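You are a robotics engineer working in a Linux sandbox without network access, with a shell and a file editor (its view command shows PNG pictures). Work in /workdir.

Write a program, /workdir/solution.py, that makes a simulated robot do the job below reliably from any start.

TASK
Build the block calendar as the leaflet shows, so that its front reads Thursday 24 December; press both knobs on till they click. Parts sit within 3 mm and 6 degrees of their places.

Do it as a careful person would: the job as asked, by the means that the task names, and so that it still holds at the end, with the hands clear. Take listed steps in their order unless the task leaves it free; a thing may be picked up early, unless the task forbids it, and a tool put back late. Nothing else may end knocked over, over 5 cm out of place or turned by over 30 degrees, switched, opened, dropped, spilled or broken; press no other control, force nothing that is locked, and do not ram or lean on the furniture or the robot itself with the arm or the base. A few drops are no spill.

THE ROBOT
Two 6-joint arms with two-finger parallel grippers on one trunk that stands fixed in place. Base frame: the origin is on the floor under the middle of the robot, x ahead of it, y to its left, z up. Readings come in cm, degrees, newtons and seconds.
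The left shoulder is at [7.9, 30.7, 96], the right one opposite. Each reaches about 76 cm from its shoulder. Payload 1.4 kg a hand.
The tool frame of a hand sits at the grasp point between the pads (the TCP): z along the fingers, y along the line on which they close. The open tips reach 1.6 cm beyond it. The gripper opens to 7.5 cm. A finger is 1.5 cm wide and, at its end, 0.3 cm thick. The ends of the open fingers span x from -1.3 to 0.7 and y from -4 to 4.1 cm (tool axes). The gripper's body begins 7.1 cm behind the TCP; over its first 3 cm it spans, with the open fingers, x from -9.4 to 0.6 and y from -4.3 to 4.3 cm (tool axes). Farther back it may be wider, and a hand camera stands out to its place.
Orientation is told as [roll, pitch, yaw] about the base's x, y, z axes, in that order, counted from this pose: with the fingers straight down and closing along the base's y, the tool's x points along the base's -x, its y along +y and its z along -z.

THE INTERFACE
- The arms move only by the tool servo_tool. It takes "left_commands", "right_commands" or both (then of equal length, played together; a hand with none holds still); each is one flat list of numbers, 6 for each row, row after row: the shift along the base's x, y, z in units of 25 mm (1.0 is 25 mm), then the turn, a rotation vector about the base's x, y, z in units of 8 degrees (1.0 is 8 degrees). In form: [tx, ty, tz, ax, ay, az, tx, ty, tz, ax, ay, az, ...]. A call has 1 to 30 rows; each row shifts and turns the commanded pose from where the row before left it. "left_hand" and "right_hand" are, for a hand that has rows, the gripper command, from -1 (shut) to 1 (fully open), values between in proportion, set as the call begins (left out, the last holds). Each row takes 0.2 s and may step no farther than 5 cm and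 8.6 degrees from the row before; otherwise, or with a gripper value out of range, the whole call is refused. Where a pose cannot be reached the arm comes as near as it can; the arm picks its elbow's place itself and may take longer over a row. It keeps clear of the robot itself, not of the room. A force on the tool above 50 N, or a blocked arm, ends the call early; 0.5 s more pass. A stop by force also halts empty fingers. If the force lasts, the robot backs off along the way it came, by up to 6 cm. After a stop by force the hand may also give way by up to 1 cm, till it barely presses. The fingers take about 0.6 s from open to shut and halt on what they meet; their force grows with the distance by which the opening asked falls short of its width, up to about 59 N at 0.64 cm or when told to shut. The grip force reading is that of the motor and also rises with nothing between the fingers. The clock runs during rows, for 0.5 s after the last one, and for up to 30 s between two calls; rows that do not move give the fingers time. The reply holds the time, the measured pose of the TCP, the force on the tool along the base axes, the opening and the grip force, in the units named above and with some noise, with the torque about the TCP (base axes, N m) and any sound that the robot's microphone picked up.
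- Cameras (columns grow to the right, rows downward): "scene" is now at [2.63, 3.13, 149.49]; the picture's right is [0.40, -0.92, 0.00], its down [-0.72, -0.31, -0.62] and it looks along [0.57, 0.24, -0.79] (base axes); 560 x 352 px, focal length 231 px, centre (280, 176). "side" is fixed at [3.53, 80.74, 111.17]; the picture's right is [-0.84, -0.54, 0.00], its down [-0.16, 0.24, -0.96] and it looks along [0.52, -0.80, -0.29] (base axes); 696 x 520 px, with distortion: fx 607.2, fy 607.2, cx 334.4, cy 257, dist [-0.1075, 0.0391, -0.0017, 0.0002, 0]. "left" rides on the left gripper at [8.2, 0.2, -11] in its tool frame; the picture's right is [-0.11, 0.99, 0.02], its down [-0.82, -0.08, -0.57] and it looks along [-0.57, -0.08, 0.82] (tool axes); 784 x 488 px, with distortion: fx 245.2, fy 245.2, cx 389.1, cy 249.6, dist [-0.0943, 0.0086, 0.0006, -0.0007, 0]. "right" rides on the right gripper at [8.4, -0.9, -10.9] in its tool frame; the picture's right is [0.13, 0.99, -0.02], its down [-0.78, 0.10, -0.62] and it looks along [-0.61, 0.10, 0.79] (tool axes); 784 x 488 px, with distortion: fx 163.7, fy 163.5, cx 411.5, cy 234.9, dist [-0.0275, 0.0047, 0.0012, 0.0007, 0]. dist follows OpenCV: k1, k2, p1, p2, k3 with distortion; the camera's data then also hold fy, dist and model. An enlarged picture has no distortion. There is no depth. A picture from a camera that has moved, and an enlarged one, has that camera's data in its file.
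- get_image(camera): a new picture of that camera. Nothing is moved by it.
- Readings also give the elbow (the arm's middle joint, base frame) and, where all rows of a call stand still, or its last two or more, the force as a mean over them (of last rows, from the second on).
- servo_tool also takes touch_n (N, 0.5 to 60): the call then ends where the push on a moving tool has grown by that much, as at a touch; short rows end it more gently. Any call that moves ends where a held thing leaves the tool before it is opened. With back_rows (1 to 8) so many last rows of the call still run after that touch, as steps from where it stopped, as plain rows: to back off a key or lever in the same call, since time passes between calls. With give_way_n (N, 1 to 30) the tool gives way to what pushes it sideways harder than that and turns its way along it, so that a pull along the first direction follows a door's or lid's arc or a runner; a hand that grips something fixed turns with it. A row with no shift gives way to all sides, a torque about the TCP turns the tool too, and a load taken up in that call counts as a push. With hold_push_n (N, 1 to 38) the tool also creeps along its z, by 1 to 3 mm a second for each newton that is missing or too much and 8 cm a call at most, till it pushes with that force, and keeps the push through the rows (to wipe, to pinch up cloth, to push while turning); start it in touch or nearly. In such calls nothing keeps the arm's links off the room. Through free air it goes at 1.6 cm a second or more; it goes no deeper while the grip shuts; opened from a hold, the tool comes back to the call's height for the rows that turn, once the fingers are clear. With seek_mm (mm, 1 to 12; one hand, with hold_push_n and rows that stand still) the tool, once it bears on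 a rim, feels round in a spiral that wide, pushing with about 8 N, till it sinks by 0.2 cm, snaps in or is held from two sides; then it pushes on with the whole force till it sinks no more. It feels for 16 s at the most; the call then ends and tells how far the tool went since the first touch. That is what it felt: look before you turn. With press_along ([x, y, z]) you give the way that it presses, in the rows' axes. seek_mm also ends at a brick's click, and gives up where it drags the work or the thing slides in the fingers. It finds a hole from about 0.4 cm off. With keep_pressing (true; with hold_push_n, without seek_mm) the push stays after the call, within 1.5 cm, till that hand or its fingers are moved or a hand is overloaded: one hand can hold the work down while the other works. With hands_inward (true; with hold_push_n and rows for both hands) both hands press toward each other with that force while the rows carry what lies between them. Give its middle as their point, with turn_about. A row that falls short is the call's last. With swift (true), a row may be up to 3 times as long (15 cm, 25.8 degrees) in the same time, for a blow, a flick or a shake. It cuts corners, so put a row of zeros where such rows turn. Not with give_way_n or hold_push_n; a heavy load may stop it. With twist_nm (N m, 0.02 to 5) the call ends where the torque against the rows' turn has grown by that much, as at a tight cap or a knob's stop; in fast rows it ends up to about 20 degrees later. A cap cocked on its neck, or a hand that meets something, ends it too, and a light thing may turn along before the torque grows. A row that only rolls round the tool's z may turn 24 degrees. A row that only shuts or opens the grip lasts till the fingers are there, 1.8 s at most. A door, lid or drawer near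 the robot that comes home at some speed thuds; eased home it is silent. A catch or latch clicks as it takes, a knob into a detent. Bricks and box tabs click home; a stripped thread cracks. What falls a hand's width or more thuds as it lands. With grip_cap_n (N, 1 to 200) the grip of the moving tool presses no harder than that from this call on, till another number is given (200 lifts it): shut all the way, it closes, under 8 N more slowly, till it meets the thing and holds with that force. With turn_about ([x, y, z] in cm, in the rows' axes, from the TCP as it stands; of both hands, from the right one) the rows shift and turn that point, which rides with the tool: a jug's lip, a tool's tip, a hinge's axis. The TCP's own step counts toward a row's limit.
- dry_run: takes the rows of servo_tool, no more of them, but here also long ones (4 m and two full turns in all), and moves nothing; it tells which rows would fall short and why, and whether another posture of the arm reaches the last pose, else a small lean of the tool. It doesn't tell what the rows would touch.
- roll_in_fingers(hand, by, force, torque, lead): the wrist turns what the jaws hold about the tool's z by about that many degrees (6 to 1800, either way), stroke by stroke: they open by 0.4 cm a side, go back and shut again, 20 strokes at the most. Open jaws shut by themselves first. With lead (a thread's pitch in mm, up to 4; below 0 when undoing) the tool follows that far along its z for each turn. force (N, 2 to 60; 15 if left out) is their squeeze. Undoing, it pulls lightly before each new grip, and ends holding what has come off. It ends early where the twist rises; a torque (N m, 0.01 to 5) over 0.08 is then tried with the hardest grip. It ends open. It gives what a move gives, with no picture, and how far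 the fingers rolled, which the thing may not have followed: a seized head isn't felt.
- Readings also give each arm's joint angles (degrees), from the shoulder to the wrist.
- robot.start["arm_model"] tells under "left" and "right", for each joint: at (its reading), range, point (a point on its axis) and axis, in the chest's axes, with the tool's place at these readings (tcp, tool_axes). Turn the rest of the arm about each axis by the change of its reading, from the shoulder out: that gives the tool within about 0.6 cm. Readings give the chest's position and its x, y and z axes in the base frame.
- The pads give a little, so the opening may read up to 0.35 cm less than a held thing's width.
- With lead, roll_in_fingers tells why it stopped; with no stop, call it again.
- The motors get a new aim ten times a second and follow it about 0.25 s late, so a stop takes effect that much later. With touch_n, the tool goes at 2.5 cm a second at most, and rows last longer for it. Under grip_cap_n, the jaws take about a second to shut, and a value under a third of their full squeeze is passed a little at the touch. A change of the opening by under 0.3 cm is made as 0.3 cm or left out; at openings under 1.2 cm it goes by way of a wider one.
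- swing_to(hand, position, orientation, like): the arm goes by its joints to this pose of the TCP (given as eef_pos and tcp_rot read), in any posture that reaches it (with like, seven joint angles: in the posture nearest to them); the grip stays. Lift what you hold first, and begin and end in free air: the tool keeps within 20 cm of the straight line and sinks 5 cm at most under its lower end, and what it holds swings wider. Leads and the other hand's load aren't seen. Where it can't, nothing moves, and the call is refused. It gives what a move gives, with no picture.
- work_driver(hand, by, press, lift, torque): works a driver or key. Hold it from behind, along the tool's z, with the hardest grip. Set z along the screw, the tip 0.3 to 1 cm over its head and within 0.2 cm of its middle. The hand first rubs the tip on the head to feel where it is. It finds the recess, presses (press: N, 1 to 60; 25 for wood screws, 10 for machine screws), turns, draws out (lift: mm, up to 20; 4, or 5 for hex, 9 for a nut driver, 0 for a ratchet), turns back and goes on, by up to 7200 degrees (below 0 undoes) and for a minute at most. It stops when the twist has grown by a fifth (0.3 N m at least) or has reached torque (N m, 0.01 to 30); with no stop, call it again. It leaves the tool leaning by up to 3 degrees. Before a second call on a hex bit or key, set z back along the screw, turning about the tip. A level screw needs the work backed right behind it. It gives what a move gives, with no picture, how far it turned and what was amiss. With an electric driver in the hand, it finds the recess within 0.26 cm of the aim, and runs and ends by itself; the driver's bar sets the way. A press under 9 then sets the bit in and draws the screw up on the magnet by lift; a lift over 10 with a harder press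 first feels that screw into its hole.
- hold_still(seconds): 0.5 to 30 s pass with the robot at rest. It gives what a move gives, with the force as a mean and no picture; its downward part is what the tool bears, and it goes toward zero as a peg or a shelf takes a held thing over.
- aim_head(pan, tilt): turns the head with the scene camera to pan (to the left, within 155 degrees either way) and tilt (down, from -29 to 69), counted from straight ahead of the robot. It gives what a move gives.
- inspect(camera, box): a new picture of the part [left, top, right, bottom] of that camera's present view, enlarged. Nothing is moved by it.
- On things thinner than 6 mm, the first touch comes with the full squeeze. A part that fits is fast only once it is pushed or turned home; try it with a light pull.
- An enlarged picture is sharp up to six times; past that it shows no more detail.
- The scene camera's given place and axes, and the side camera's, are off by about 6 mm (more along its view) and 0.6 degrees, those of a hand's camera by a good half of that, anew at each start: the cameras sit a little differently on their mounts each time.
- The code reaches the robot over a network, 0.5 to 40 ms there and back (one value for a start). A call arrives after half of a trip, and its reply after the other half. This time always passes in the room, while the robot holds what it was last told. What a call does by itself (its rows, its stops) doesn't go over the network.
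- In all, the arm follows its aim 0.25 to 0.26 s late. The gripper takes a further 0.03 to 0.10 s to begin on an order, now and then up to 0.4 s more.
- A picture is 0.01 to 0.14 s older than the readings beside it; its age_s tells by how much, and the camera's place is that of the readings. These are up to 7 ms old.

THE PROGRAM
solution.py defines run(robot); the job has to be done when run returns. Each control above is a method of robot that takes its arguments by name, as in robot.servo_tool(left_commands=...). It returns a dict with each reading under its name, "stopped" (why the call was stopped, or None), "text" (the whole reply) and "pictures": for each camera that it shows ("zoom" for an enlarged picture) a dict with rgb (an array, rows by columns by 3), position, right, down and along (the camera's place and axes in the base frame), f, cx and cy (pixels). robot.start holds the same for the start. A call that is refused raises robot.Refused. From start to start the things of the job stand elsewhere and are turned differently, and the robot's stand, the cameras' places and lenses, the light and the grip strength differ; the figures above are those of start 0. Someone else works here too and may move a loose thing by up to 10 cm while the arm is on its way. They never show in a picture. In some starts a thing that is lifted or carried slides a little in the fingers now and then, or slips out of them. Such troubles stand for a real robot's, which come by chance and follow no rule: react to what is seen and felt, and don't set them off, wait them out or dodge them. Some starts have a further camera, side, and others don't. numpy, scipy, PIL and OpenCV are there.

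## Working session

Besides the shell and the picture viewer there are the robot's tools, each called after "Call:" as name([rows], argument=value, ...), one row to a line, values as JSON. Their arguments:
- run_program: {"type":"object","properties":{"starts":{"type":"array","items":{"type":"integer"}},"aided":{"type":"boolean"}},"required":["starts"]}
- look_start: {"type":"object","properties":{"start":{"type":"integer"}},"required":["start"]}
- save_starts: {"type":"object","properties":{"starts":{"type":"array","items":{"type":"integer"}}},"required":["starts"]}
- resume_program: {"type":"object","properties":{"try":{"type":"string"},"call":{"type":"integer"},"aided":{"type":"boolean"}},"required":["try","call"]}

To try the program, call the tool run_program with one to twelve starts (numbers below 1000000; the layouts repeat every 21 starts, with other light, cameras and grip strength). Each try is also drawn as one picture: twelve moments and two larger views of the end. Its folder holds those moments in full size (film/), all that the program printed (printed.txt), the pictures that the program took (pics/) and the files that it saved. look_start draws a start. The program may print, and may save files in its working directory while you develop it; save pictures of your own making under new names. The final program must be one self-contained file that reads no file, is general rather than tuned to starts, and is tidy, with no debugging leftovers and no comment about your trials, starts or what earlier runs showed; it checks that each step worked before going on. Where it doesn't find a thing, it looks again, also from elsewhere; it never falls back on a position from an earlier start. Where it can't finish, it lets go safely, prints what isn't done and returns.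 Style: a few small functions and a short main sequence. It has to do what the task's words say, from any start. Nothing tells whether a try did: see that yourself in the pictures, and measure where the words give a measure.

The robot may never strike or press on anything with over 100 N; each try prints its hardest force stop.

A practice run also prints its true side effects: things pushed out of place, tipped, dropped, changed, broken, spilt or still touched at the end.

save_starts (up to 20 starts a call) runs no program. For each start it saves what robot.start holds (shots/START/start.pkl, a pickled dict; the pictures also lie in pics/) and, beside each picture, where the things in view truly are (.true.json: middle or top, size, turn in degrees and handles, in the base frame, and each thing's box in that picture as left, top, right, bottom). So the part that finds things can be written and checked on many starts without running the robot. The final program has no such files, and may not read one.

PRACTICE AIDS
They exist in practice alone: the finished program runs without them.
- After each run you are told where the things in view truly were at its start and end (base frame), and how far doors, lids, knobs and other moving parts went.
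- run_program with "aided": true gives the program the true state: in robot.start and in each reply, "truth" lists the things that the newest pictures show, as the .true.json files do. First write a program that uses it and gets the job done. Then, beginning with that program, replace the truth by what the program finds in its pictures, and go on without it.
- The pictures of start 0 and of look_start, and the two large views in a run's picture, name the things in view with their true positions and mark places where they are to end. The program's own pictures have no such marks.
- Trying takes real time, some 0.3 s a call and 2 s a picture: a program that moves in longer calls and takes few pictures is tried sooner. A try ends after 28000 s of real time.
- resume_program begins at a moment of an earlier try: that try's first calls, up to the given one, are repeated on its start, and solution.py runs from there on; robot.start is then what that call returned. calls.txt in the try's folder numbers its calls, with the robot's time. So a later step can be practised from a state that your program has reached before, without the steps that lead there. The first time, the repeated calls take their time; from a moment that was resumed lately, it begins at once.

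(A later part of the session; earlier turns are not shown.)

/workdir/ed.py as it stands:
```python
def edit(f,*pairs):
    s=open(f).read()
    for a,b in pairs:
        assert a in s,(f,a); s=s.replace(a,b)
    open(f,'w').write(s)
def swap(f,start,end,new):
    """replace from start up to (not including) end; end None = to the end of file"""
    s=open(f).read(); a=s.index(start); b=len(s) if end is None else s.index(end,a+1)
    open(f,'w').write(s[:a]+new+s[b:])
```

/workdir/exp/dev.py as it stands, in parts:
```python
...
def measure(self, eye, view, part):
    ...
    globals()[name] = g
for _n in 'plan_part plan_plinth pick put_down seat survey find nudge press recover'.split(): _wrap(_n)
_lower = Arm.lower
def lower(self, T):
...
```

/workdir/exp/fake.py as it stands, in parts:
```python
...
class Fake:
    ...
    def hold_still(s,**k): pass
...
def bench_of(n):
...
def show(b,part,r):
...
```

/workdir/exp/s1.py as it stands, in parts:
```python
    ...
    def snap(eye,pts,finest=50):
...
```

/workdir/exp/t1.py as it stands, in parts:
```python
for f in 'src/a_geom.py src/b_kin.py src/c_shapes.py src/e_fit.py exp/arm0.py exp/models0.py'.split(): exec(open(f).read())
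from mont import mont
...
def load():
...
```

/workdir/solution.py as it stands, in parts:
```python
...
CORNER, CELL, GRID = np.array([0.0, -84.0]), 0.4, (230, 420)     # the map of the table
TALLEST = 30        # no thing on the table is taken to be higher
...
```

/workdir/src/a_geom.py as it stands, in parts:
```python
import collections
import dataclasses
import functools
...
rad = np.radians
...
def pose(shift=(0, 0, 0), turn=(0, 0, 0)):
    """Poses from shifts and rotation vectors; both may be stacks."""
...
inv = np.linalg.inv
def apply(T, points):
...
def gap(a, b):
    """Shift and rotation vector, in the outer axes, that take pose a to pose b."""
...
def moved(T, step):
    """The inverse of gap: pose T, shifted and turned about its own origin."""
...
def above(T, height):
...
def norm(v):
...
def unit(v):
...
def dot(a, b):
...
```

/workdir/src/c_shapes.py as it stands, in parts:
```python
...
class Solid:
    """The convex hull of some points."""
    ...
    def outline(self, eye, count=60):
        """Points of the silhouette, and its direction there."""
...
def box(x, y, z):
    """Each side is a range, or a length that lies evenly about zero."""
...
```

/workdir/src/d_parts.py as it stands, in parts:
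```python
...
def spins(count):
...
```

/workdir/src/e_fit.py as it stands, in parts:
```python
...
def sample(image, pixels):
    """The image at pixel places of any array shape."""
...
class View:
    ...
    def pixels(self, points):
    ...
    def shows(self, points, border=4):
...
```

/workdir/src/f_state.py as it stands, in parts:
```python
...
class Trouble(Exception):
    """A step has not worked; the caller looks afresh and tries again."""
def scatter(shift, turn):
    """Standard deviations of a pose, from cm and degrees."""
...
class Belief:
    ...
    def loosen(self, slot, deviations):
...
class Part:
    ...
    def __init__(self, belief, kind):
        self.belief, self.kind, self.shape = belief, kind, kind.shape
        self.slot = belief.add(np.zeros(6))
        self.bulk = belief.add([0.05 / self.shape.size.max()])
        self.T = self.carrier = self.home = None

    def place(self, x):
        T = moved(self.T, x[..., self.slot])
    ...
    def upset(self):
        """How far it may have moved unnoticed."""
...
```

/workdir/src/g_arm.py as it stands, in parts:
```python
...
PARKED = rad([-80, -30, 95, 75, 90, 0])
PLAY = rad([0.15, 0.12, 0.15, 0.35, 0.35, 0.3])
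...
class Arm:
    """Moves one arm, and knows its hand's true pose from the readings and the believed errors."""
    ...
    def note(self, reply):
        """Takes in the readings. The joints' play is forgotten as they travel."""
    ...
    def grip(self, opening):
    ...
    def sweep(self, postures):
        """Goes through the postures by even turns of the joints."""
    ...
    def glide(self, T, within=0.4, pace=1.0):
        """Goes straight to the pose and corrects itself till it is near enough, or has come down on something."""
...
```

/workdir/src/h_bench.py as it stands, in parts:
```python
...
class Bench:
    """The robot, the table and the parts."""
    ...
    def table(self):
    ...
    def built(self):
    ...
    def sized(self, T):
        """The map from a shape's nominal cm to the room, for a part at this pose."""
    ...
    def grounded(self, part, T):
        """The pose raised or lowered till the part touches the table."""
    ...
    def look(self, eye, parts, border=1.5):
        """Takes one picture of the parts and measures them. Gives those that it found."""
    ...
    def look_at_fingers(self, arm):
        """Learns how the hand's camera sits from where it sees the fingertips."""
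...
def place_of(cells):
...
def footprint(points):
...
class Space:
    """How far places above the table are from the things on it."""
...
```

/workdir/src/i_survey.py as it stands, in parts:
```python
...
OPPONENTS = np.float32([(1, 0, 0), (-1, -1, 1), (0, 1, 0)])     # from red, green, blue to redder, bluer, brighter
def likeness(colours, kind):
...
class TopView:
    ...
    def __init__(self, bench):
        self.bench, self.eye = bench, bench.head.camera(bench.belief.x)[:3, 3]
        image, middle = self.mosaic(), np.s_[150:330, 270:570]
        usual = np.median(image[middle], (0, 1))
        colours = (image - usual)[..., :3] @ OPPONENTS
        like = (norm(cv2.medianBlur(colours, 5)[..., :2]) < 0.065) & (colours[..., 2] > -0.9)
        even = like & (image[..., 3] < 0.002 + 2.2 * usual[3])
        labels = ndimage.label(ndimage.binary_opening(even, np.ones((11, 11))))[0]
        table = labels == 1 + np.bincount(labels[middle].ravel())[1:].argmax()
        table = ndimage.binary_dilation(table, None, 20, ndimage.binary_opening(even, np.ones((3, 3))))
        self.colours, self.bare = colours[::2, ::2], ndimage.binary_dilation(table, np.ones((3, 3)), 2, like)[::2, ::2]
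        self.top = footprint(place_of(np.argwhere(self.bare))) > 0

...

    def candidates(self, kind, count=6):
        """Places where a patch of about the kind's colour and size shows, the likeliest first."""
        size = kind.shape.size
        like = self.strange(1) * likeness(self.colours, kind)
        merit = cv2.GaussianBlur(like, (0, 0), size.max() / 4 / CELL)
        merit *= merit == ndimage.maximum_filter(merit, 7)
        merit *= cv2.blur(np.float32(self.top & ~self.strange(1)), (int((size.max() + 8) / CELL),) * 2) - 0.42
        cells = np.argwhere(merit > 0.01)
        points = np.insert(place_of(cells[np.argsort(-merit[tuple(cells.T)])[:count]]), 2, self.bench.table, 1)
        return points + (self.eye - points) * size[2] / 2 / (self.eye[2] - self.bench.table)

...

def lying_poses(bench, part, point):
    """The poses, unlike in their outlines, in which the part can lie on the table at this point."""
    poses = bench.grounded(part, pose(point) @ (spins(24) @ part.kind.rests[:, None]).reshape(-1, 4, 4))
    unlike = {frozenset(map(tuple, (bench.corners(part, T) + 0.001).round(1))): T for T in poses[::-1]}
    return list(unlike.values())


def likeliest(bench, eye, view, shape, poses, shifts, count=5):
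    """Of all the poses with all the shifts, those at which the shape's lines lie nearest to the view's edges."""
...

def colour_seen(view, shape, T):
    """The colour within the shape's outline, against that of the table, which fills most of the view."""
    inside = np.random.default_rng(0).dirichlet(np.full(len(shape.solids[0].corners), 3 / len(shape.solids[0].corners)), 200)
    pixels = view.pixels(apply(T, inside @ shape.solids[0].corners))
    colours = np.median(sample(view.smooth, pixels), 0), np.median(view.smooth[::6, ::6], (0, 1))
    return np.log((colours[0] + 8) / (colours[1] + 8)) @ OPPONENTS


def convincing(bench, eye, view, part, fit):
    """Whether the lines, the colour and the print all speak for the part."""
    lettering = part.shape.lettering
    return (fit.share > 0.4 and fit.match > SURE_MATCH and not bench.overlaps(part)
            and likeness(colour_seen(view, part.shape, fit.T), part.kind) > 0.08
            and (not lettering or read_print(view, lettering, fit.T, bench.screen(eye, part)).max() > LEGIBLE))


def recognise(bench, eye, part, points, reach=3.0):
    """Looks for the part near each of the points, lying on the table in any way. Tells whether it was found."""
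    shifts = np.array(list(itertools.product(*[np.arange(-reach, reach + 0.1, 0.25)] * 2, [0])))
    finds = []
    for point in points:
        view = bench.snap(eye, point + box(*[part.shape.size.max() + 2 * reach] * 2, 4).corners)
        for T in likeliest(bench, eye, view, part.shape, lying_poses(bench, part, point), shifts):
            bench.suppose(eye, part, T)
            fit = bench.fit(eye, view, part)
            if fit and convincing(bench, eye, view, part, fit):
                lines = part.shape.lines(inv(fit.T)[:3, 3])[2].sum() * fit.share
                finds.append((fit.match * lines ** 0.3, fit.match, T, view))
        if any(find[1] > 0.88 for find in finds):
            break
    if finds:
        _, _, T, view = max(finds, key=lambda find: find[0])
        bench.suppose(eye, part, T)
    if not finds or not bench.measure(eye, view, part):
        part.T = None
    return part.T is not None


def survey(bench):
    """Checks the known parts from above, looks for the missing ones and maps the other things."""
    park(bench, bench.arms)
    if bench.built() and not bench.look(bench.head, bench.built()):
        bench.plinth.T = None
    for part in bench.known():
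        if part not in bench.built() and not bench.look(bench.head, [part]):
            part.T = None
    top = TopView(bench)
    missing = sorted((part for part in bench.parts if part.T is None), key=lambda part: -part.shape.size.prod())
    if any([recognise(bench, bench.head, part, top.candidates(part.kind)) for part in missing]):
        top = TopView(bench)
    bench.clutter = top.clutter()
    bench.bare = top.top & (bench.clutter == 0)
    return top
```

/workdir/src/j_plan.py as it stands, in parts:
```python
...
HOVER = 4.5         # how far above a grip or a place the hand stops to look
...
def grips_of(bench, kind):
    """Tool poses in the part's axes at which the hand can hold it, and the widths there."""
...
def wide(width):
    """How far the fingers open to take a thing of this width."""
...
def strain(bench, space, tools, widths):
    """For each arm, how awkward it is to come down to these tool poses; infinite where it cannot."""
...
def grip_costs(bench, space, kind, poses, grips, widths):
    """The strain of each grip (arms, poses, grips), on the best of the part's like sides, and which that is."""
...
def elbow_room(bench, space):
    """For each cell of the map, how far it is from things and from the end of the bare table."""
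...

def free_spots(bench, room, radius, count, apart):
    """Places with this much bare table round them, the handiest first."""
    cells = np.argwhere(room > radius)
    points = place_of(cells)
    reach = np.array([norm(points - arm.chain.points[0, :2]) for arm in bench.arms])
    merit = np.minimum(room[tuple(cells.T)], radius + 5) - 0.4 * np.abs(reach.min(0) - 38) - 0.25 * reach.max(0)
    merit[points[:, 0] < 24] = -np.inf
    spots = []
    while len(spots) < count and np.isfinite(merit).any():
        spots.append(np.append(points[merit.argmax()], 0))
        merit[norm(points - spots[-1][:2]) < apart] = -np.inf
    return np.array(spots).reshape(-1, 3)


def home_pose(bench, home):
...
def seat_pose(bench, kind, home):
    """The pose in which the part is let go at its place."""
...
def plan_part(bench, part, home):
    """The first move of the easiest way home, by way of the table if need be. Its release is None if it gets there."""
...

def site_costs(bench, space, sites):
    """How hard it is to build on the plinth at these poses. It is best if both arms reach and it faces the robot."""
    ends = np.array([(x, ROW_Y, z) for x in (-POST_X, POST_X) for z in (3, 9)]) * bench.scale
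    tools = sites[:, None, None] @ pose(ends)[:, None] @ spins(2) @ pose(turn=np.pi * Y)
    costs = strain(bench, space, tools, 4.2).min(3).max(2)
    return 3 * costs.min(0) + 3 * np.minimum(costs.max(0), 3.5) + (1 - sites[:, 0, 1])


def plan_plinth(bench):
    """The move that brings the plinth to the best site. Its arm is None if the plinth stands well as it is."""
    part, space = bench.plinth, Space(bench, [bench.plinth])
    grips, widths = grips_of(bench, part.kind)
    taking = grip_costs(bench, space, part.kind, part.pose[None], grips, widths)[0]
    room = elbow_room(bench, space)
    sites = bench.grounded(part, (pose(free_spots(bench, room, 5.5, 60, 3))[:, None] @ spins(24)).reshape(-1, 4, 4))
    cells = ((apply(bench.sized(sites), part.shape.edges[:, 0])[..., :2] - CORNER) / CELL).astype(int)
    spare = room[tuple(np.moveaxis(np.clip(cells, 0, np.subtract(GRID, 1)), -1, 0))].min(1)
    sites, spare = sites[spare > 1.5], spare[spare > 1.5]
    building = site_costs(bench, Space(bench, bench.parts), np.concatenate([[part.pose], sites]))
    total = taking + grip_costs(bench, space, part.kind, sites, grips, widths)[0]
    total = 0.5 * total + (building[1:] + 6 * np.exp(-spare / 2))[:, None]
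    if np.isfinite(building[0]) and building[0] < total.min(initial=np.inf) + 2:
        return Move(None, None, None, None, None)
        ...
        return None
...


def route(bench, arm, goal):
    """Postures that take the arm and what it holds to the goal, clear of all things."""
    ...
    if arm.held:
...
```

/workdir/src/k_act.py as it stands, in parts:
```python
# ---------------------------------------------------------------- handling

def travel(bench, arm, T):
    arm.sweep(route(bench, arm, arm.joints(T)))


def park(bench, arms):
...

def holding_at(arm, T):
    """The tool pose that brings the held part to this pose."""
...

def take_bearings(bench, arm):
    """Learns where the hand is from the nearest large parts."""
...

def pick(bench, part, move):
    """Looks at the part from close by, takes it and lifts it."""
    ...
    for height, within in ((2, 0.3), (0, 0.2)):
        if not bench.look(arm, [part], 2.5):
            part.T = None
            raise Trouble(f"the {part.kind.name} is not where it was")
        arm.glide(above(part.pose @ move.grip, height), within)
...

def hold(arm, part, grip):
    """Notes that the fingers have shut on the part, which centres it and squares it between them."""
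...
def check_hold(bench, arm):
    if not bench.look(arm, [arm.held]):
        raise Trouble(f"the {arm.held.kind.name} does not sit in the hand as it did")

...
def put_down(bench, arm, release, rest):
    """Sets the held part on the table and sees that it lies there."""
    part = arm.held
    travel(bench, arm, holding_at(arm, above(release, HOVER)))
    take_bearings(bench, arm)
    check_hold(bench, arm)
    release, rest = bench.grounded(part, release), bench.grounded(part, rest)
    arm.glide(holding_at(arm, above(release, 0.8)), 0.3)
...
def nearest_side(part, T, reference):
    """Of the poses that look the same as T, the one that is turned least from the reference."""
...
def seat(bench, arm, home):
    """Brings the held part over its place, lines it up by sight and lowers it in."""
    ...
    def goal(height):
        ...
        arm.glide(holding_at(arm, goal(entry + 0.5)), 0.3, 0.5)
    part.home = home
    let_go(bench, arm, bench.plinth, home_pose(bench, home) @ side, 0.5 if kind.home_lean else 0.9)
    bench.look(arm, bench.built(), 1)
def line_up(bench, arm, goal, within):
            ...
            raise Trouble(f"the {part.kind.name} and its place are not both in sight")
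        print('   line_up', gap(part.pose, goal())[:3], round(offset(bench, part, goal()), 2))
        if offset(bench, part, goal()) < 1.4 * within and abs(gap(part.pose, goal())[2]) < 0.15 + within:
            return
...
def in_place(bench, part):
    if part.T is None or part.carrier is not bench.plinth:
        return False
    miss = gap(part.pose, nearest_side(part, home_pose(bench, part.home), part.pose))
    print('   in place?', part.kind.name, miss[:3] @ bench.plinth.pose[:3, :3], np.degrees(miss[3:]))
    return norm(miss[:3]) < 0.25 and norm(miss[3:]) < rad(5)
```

```bash
cd /workdir && python3 - <<'E'
from ed import *
swap('src/i_survey.py','    def candidates(self','def lying_poses','''    def candidates(self, kind):
        """Places amid bare table where a patch of the kind's colour shows."""
        strange = self.strange(1)
        around = cv2.blur(np.float32(self.top & ~strange), (int((kind.shape.size.max() + 8) / CELL),) * 2)
        return patches(self.bench, self.eye, kind, strange * likeness(self.colours, kind), around - 0.42)

    def clutter(self):
        """How high other things can be. Small ones and the mint post holder are as high as a column can rise with
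        no bare table showing behind it. All else counts as tall, and so does what the shoulders hide."""
        standing, heights = ndimage.binary_opening(self.strange(3), np.ones((3, 3))), np.zeros(GRID)
        things = ndimage.label(standing)[0]
        mint = norm((self.colours[..., :2] - (-0.24, 0.02)) / (0.16, 0.22)) < 1
        cells, minty = (np.bincount(things.ravel(), mask.ravel())[things] for mask in (standing, mint))
        tall = ndimage.binary_dilation((cells * CELL ** 2 > 20) & (minty < 0.55 * cells), iterations=3)
        tall |= ndimage.binary_dilation(tall, iterations=20) & ~self.top
        for side in (-1, 1):
            tall |= footprint(box((0, 22), (side * 54, side * 84), 1).corners) > 0
        foot = tuple(((self.eye[:2] - CORNER) / CELL)[::-1])
        for height in range(1, 7):
            heights[standing] = height
            warp = cv2.getRotationMatrix2D(foot, 0, 1 - height / (self.eye[2] - self.bench.table))
            standing &= cv2.warpAffine(np.uint8(self.bare), warp, GRID[::-1]) == 0
        return np.maximum(heights, TALLEST * tall)


def patches(bench, eye, kind, like, trust):
    """Where parts of this kind would lie to give these patches on the map, the likeliest first."""
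    merit = cv2.GaussianBlur(like, (0, 0), kind.shape.size.max() / 4 / CELL)
    merit *= (merit == ndimage.maximum_filter(merit, 7)) * trust
    cells = np.argwhere(merit > 0.01)
    points = np.insert(place_of(cells[np.argsort(-merit[tuple(cells.T)])[:6]]), 2, bench.table, 1)
    return points + (eye - points) * kind.shape.size[2] / 2 / (eye[2] - bench.table)


''')
edit('src/i_survey.py',("self.top = footprint(place_of(np.argwhere(self.bare))) > 0","self.top = ndimage.binary_erosion(footprint(place_of(np.argwhere(self.bare))), iterations=2)"))
s=open('src/i_survey.py').read(); a=s.index('def survey'); survey=s[a:]
open('src/i_survey.py','w').write(s[:a]+'''def hidden_candidates(bench, arm, kind, bare):
    """Places that the scene camera does not see bare and where the hand's camera sees the kind's colour."""
    camera = arm.camera(bench.belief.x)
    view = bench.snap(arm, apply(camera, box(30, 20, (12, 13)).corners))
    points = apply(inv(camera), np.insert(place_of(np.moveaxis(np.indices(GRID), 0, -1)), 2, bench.table, -1))
    like = likeness(against_table(view, sample(view.smooth, view.pixels(points))), kind)
    return patches(bench, camera[:3, 3], kind, like * (view.shows(points) & ~bare & (norm(points) < 45)), 0.2)


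def find_in_hand(bench, arm):
    """Measures how the held part sits, even if it has slid or turned between the pads. Tells whether it was seen."""
    part = arm.held
    if bench.look(arm, [part]):
        return True
    view = bench.snap(arm, part.pose[:3, 3] + box(*[part.shape.size.max() + 3] * 3).corners)
    poses = moved(part.pose, np.outer(rad(np.arange(-42, 43, 6)), np.append((0, 0, 0), arm.pose[:3, 1])))
    for T in likeliest(bench, arm, view, part.shape, poses, lattice(2) @ arm.pose[:3, [0, 2, 1]].T, 3):
        before, part.T = part.T, moved(inv(arm.pose) @ T, -bench.belief.x[part.slot])
        bench.belief.loosen(part.slot, part.upset())
        if bench.measure(arm, view, part):
            return True
        part.T = before
    return False
''')
swap('src/i_survey.py','def colour_seen','def convincing','''def against_table(view, colours):
    """Colours compared with that of the table, which fills most of the view."""
    return np.log((colours + 8) / (np.percentile(view.smooth[::6, ::6], 65, (0, 1)) + 8)) @ OPPONENTS


def colour_seen(view, shape, T):
    corners = shape.solids[0].corners
    inside = np.random.default_rng(0).dirichlet(np.full(len(corners), 3 / len(corners)), 200) @ corners
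    return against_table(view, np.median(sample(view.smooth, view.pixels(apply(T, inside))), 0))


def lattice(reach):
    return np.array(list(itertools.product(*[np.arange(-reach, reach + 0.1, 0.25)] * 2, [0])))


''')
edit('src/i_survey.py',("    shifts = np.array(list(itertools.product(*[np.arange(-reach, reach + 0.1, 0.25)] * 2, [0])))\n",""),("part, point), shifts)","part, point), lattice(reach))"))

swap('src/j_plan.py','def site_costs','def plan_plinth','''def site_costs(bench, space, sites):
    """How hard it is to build on the plinth at these poses. It is best if both arms reach and it faces the robot."""
    seats = [seat_pose(bench, part.kind, home) @ pose(part.kind.depth * Z)
             for part in (bench.parts[1], bench.parts[5], bench.parts[7]) for home in part.kind.homes]
    tools = sites[:, None, None] @ (inv(bench.plinth.pose) @ seats)[:, None] @ spins(2) @ pose(turn=np.pi * Y)
    costs = strain(bench, space, tools, 4.2).min(3).max(2)
    return 3 * costs.min(0) + 3 * np.minimum(costs.max(0), 3.5) + (1 - sites[:, 0, 1])


''')
edit('src/j_plan.py',('''    cells = ((apply(bench.sized(sites), part.shape.edges[:, 0])[..., :2] - CORNER) / CELL).astype(int)
    spare = room[tuple(np.moveaxis(np.clip(cells, 0, np.subtract(GRID, 1)), -1, 0))].min(1)
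''','''    spare = spare_room(bench, room, part, sites)
'''),
('def free_spots(','''def spare_room(bench, room, part, poses):
    """How much bare table the part has round it at these poses."""
    points = np.concatenate([part.shape.edges[::3, 0], part.shape.solids[0].corners])
    cells = ((apply(bench.sized(poses), points)[..., :2] - CORNER) / CELL).astype(int)
    return room[tuple(np.moveaxis(np.clip(cells, 0, np.subtract(GRID, 1)), -1, 0))].min(-1)


def free_spots('''),
('def route(','''def tools_at(tips, back=0.0):
    """For each place of the fingertips, tool poses that lean every way and stand so far back from it."""
    leans = pose(turn=rad([0 * X, 20 * Y, -20 * Y, 35 * Y, -35 * Y, 25 * X, -25 * X, 45 * X, -45 * X]))
    return pose(tips)[..., None, :, :] @ (spins(12)[:, None] @ leans @ pose((1.6 + back) * Z, np.pi * Y)).reshape(-1, 4, 4)


def least(costs, lack):
    """The index of the least cost."""
    if not np.isfinite(costs).any():
        raise Trouble(lack)
    return np.unravel_index(costs.argmin(), costs.shape)


def plan_nudge(bench, part):
    """The push with shut fingers after which the part is easiest to take: the arm, its first and its last pose."""
    space, middle = Space(bench, [part]), part.pose[:3, 3]
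    contacts, along = (np.tile(column, (2, 1)) for column in Solid(bench.corners(part)).outline(middle + 1e3 * Z, 28))
    contacts[:, 2], lengths = bench.table + 0.65, np.repeat([3.5, 7], 28)[:, None]
    ways = unit(np.cross(along, Z))
    ways *= np.sign(dot(ways, middle - contacts))[:, None]
    levers, gyration = np.cross(contacts - middle, ways)[:, 2:], (0.28 * norm(part.shape.size[:2])) ** 2
    pushed = moved(part.pose, np.hstack([ways * gyration, levers * Z]) * lengths / (gyration + levers ** 2))
    starts, ends = tools_at(contacts - 2.2 * ways), tools_at(contacts + lengths * ways)
    pushing = strain(bench, Space(bench), starts, 0.0) + strain(bench, space, ends, 0.0)
    taking = grip_costs(bench, space, part.kind, pushed, *grips_of(bench, part.kind))[0].min((0, 2))
    reach = np.min([norm(pushed[:, :2, 3] - arm.chain.points[0, :2]) for arm in bench.arms], 0)
    spare = spare_room(bench, elbow_room(bench, space), part, pushed)
    outcome = np.minimum(taking, 6) + 0.3 * np.abs(reach - 40) + 8 * np.exp(-spare / 1.5)
    outcome += 10 * (np.abs(levers * lengths) > 1.1 * (gyration + levers ** 2))[:, 0]
    a, push, tool = least(0.3 * pushing + outcome[:, None], f"neither hand gets at the {part.kind.name}")
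    return bench.arms[a], starts[push, tool], ends[push, tool]


def plan_setting_aside(bench, arm):
    """The handiest pose on the table for the part that the hand holds."""
    part, space = arm.held, Space(bench)
    spots = free_spots(bench, elbow_room(bench, space), part.shape.size.max() / 2 + 1.5, 20, 6)
    rests = bench.grounded(part, (pose(spots)[:, None, None] @ spins(12)[:, None] @ part.kind.rests).reshape(-1, 4, 4))
    costs = strain(bench, space, holding_at(arm, rests), arm.opening)[bench.arms.index(arm)]
    return rests[least(costs, f"there is no room for the {part.kind.name}")]


def holding_at(arm, T):
    """The tool pose that brings the held part to this pose."""
    return T @ inv(arm.held.pose) @ arm.pose


def route('''))
swap('src/k_act.py','def holding_at','def take_bearings','')
swap('src/k_act.py','def pick(','def hold(','''def approach(bench, arm, T):
    """Brings the hand to this pose, with the other arm out of its way."""
    park(bench, [other for other in bench.arms if other is not arm])
    travel(bench, arm, T)
    take_bearings(bench, arm)


def confirm(bench, arm, part):
    """Sees with the hand's camera that the part still lies as it was thought to."""
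    thought = part.pose
    if not bench.look(arm, [part], 2.5):
        recognise(bench, arm, part, [thought[:3, 3]])
    if part.T is None or norm(gap(thought, part.pose) / scatter(2.5, 25)) > 1:
        raise Trouble(f"the {part.kind.name} does not lie as it did")


def nudge(bench, part):
    """Pushes a part that cannot be taken toward a handier place."""
    arm, start, end = plan_nudge(bench, part)
    start, end = inv(part.pose) @ [start, end]
    arm.grip(0)
    approach(bench, arm, above(part.pose @ start, HOVER))
    for height in (2.5, 0):
        confirm(bench, arm, part)
        arm.glide(above(part.pose @ start, height), 0.3)
    start, end = part.pose @ [start, end]
    part.T = None
    for share in (0.3, 0.55, 0.8, 1):
        arm.glide(moved(start, share * gap(start, end)), 0.6, 0.4)
    arm.glide(above(moved(start, 0.7 * gap(start, end)), 0.3), 1)
    arm.glide(above(arm.pose, HOVER), 1)


def pick(bench, part, move):
    """Looks at the part from close by, takes it and lifts it."""
    arm = move.arm
    arm.grip(wide(move.width))
    planned = part.pose
    approach(bench, arm, above(planned @ move.grip, HOVER))
    for height, within in ((2, 0.3), (0, 0.2)):
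        confirm(bench, arm, part, planned)
        arm.glide(above(part.pose @ move.grip, height), within)
    if bench.look(arm, [part]) and norm(gap(planned, part.pose)[3:]) < rad(25):
        arm.glide(part.pose @ move.grip, 0.15)
    arm.grip(0)
    if abs(arm.opening + 0.15 - move.width) > 0.4:
        arm.grip(wide(move.width))
        raise Trouble(f"the fingers missed the {part.kind.name}")
    hold(arm, part, move.grip)
    lift, part.home = HOVER + (part.kind.entry if part.home else 0), None
    arm.glide(above(arm.pose, lift), 1, 0.6)
    check_hold(bench, arm)


''')
edit('src/k_act.py',("def confirm(bench, arm, part):","def confirm(bench, arm, part, thought):"),("    thought = part.pose\n",""),
("""    start, end = inv(part.pose) @ [start, end]
""","""    planned, (start, end) = part.pose, inv(part.pose) @ [start, end]
"""),("        confirm(bench, arm, part)\n","        confirm(bench, arm, part, planned)\n"),
("scatter(2.5, 25)","scatter(3.5, 25)"),
("""    if not bench.look(arm, [arm.held]):
        raise""","""    if arm.opening < EMPTY or not find_in_hand(bench, arm):
        raise"""),
("""    travel(bench, arm, holding_at(arm, above(release, HOVER)))
    take_bearings(bench, arm)
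    check_hold(bench, arm)
""","""    approach(bench, arm, holding_at(arm, above(release, HOVER)))
    find_in_hand(bench, arm)
"""),
("""    if not bench.look(arm, [part], 2.5):
        part.T = None
""","""    if not bench.look(arm, [part], 2.5):
        recognise(bench, arm, part, [rest[:3, 3]])
"""),
("    part.home = home\n","    part.home, part.clicked = home, arm.snaps > snaps\n"),
("# ---------------------------------------------------------------- handling\n","# ---------------------------------------------------------------- handling\n\nEMPTY = 0.6         # shut fingers that are nearer together than this hold nothing\n\n"),
("        print('   line_up', gap(part.pose, goal())[:3], round(offset(bench, part, goal()), 2))\n",""),
("    print('   in place?', part.kind.name, miss[:3] @ bench.plinth.pose[:3, :3], np.degrees(miss[3:]))\n",""),
("if part.T is None or part.carrier is not bench.plinth:","if part not in bench.built() or part.home is None:"))
edit('src/f_state.py',("        self.T = self.carrier = self.home = None\n","        self.T = self.carrier = self.home = None\n        self.clicked = False\n"))
open('src/l_main.py','w').write('''# ---------------------------------------------------------------- the job

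'''+survey.rstrip('\n')+'''


def peer(bench, point):
    """Brings a hand's camera over the point. Gives that arm."""
    tools = tools_at(point, 7)
    a, tool = least(strain(bench, Space(bench), tools, 6.0), "no hand can look there")
    bench.arms[a].grip(7.5)
    approach(bench, bench.arms[a], tools[tool])
    return bench.arms[a]


def locate(bench, part):
    """Surveys the table. A knob's ends are told apart from close by, and a missing part is sought from the hands."""
    bare = survey(bench).bare
    if part.T is not None and part.kind.name == "knob" and part.carrier is None:
        recognise(bench, peer(bench, part.pose[:3, 3]), part, [part.pose[:3, 3]], 2)
    lookouts = [above(other.pose, 8)[:3, 3] + 8 * X for other in bench.built()[:1]]
    lookouts += [np.array([x, y, bench.table + 8]) for x, y in ((28, 18), (28, -18), (46, 32), (46, -32))]
    for point in lookouts:
        if part.T is None:
            with contextlib.suppress(Trouble):
                arm = peer(bench, point)
                recognise(bench, arm, part, hidden_candidates(bench, arm, part.kind, bare))
    if part.T is None or bench.plinth.T is None:
        raise Trouble(f"the {(part if part.T is None else bench.plinth).kind.name} is nowhere to be seen")


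def handle(bench, part):
    """Takes the part one move further. Tells whether it is where it belongs."""
    taken = [other.home for other in bench.built() if other is not part]
    home = next((home for home in part.kind.homes if home not in taken), None)
    move = plan_part(bench, part, home) if home else plan_plinth(bench)
    if move is None:
        nudge(bench, part)
        return False
    if move.arm:
        pick(bench, part, move)
        if move.release is None:
            seat(bench, move.arm, home)
        else:
            put_down(bench, move.arm, move.release, move.rest)
    return in_place(bench, part) if home else part.T is not None


def free_hands(bench):
    """Lifts the hands clear and puts down what they still hold."""
    for arm in bench.arms:
        bench.belief.loosen(arm.zeros, PLAY)
        arm.note(bench.robot.hold_still(seconds=1))
        if arm.held and arm.opening < EMPTY:
            arm.held.T = arm.held.carrier = arm.held = None
        if arm.pose[2, 3] < bench.table + 14:
            with contextlib.suppress(Trouble):
                arm.glide(above(arm.pose, HOVER), 2)
        if arm.held:
            rest = plan_setting_aside(bench, arm)
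            put_down(bench, arm, rest, rest)


def install(bench, part):
    """Brings the part to its place, looking afresh whenever a step has failed. Tells whether that has worked."""
    sure, troubled = False, False
    for _ in range(12):
        try:
            if troubled:
                free_hands(bench)
            if not sure or part.T is None:
                locate(bench, part)
            sure, troubled = True, False
            if handle(bench, part):
                return True
        except Trouble as trouble:
            print(f"{part.kind.name}: {trouble}")
            sure, troubled = False, True
    return False


def run(robot):
    bench = Bench(robot)
    for arm in bench.arms:
        bench.look_at_fingers(arm)
        arm.sweep([np.append(arm.q[0], PARKED[1:]), PARKED])
    all(install(bench, part) for part in bench.parts)
    free_hands(bench)
    survey(bench)
    undone = [part.kind.name for part in bench.parts[1:] if not in_place(bench, part)]
    print(f"Not done: {', '.join(undone)}." if undone else "The calendar reads Thursday 24 December.")
''')
edit('src/a_geom.py',("import dataclasses","import contextlib\nimport dataclasses"))
edit('exp/dev.py',("survey find nudge press recover","survey nudge peer free_hands"),
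("_lower = Arm.lower","""_in_place = in_place
def in_place(bench, part):
    r = _in_place(bench, part)
    if part in bench.built() and part.home:
        miss = gap(nearest_side(part, home_pose(bench, part.home), part.pose), part.pose); R = bench.plinth.pose[:3, :3]
        print('   in place?', r, part.kind.name, miss[:3] @ R, np.degrees(miss[3:] @ R).round(1))
    return r
_offset = offset
def offset(bench, part, T):
    r = _offset(bench, part, T); print('    offset', round(r, 2), gap(part.pose, T)[:3]); return r
_recognise = recognise
def recognise(bench, eye, part, points, *a):
    r = _recognise(bench, eye, part, points, *a)
    print('    recognise', eye.name[0], part.kind.name, len(points), *((part.pose[:3, 3], 'up', part.pose[2, :3]) if r else ('NOT FOUND',))); return r
_lower = Arm.lower"""))
E
cat > exp/p2.py <<'E'
exec(open('/workdir/exp/fake.py').read())
for n in map(int,sys.argv[1:]) if sys.argv[1:] else range(20):
    b=bench_of(n); b.clutter,b.bare,sz,Ts=pickle.load(open(f'data/m{n}.pkl','rb')); b.belief.x[b.sizes]=sz; t=time.time(); out=[]
    for p,T in zip(b.parts,Ts): p.T=T
    def nud(p):
        try: a,s,e=plan_nudge(b,p); return f"NUDGE{a.name[0]}{(e-s)[:2,3].round()}"
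        except Trouble: return 'STUCK'
    r=plan_plinth(b); out.append(show(b,b.plinth,r) or nud(b.plinth))
    if r and r.arm: b.plinth.T=r.rest
    if r is None: b.plinth.T=b.grounded(b.plinth,pose((33,0,0),-rad(90)*Z))
    for p in b.parts[1:]:
        h=[h for h in p.kind.homes if h not in [o.home for o in b.parts]][0]
        if p.T is not None: out.append(p.kind.name[:2]+':'+(show(b,p,plan_part(b,p,h)) or nud(p)))
        p.home=h; p.carrier=b.plinth; p.T=pose(np.multiply(h,b.scale))
    print(n,f'{time.time()-t:.0f}s',' '.join(out),flush=True)
E
python3 exp/s1.py | cut -c1-200 | grep -v "\[\]$" | head -n -8; (python3 exp/p2.py 0 1 2 3 4 5 6 7 8 9 > tmp/p2a.txt 2>&1 &  python3 exp/p2.py 10 11 12 13 14 15 16 17 18 19 > tmp/p2b.txt 2>&1; wait); cat tmp/p2a.txt tmp/p2b.txt
```

```text
2 6s pl!72 ra97 re92 gr94 po93 po88 we89 mo97 kn96 kn95 | [ 0.28 -0.02] ['plinth missing']
3 6s pl85 ra95 re96 gr93 po93 po93 we88 mo94 kn91 kn92 | [-0.19 -0.01] [('knob', array([ -1., -25.]), array([ -0.,  -0., 142.]))]
16 7s pl94 ra93 re94 gr88 po93 po!95 we91 mo92 kn90 kn96 | [ 0.81 -0.01] ['post missing']
0 14s l22>36,-6/22 po:l0>H po:l0>H re:l7>44,-25/63 gr:l0>H we:r30>44,-27/30 ra:r37>50,-24/37 kn:l0>31,12/0 kn:l30>27,-1/44 mo:l0>33,10/62
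1 18s l15>31,19/15 po:l0>H po:l0>H re:l30>47,11/44 gr:r22>36,3/22 we:NUDGEr[-1. -9.] ra:l45>44,4/45 kn:r37>33,-15/7 kn:r45>27,-7/30 mo:l29>27,-6/30
Traceback (most recent call last):
  File "/workdir/exp/p2.py", line 8, in <module>
    r=plan_plinth(b); out.append(show(b,b.plinth,r) or nud(b.plinth))
  File "<string>", line 1352, in plan_plinth
  File "<string>", line 644, in pose
  File "<string>", line 639, in place
  File "<string>", line 45, in moved
ValueError: matmul: Input operand 1 does not have enough dimensions (has 0, gufunc core with signature (n?,k),(k,m?)->(n?,m?) requires 1)
10 12s r0>33,7/0 po:r15>H po:l7>H re:r14>47,9/48 gr:r0>H we:l0>H ra:r0>H kn:r29>26,-1/44 kn:r30>26,-1/44 mo:r7>31,-11/62
11 16s l29>32,-5/30 po:l7>H po:l0>H re:l7>46,-21/55 gr:r37>43,-38/37 we:r0>H ra:r7>H kn:r44>43,-21/30 kn:l44>29,8/30 mo:l7>33,13/62
12 16s r7>34,-5/7 po:l37>31,-21/37 po:l0>H re:l22>44,26/65 gr:r0>37,-21/0 we:r0>H ra:r22>H kn:r7>32,8/7 kn:NUDGEr[-1.  6.] mo:l0>33,10/62
13 12s l22>27,0/22 po:l7>H po:l0>H re:r7>39,-10/55 gr:l7>H we:r0>H ra:r7>H kn:r29>44,-5/44 kn:l30>45,7/44 mo:l7>35,18/62
14 12s l0>31,5/0 po:l0>H po:l37>29,-19/37 re:l0>48,-22/63 gr:l7>H we:l0>H ra:r29>43,-37/30 kn:r44>35,-17/30 kn:r30>42,-19/45 mo:r7>44,-26/62
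15 16s l7>26,-0/7 po:l7>H po:l7>H re:l37>45,7/52 gr:l22>33,14/22 we:r14>41,3/15 ra:l45>42,9/45 kn:l7>38,-2/7 kn:r14>38,9/15 mo:l7>34,17/62
16 17s r7>33,-3/7 po:l30>35,-19/30 re:l15>44,35/63 gr:r7>35,-19/7 we:r7>30,7/7 ra:r29>37,-28/29 kn:r22>30,7/14 kn:STUCK mo:l7>44,28/62
17 15s r7>32,6/7 po:l7>H po:l7>H re:l37>44,31/52 gr:l45>44,31/45 we:r0>H ra:r44>37,24/45 kn:l22>41,15/7 kn:l37>41,15/7 mo:l7>35,-19/62
18 12s r22>33,-8/22 po:l0>H po:l0>H re:l22>28,15/65 gr:r7>H we:r0>H ra:NUDGEr[-9. -1.] kn:r14>43,-23/0 kn:l14>33,13/0 mo:l7>31,10/62
19 12s r37>32,3/37 po:l0>H po:l15>H re:r7>37,26/63 gr:l7>H we:l7>H ra:NUDGEr[-2.  5.] kn:r44>43,8/30 kn:r45>31,-9/30 mo:r30>40,-13/30
```

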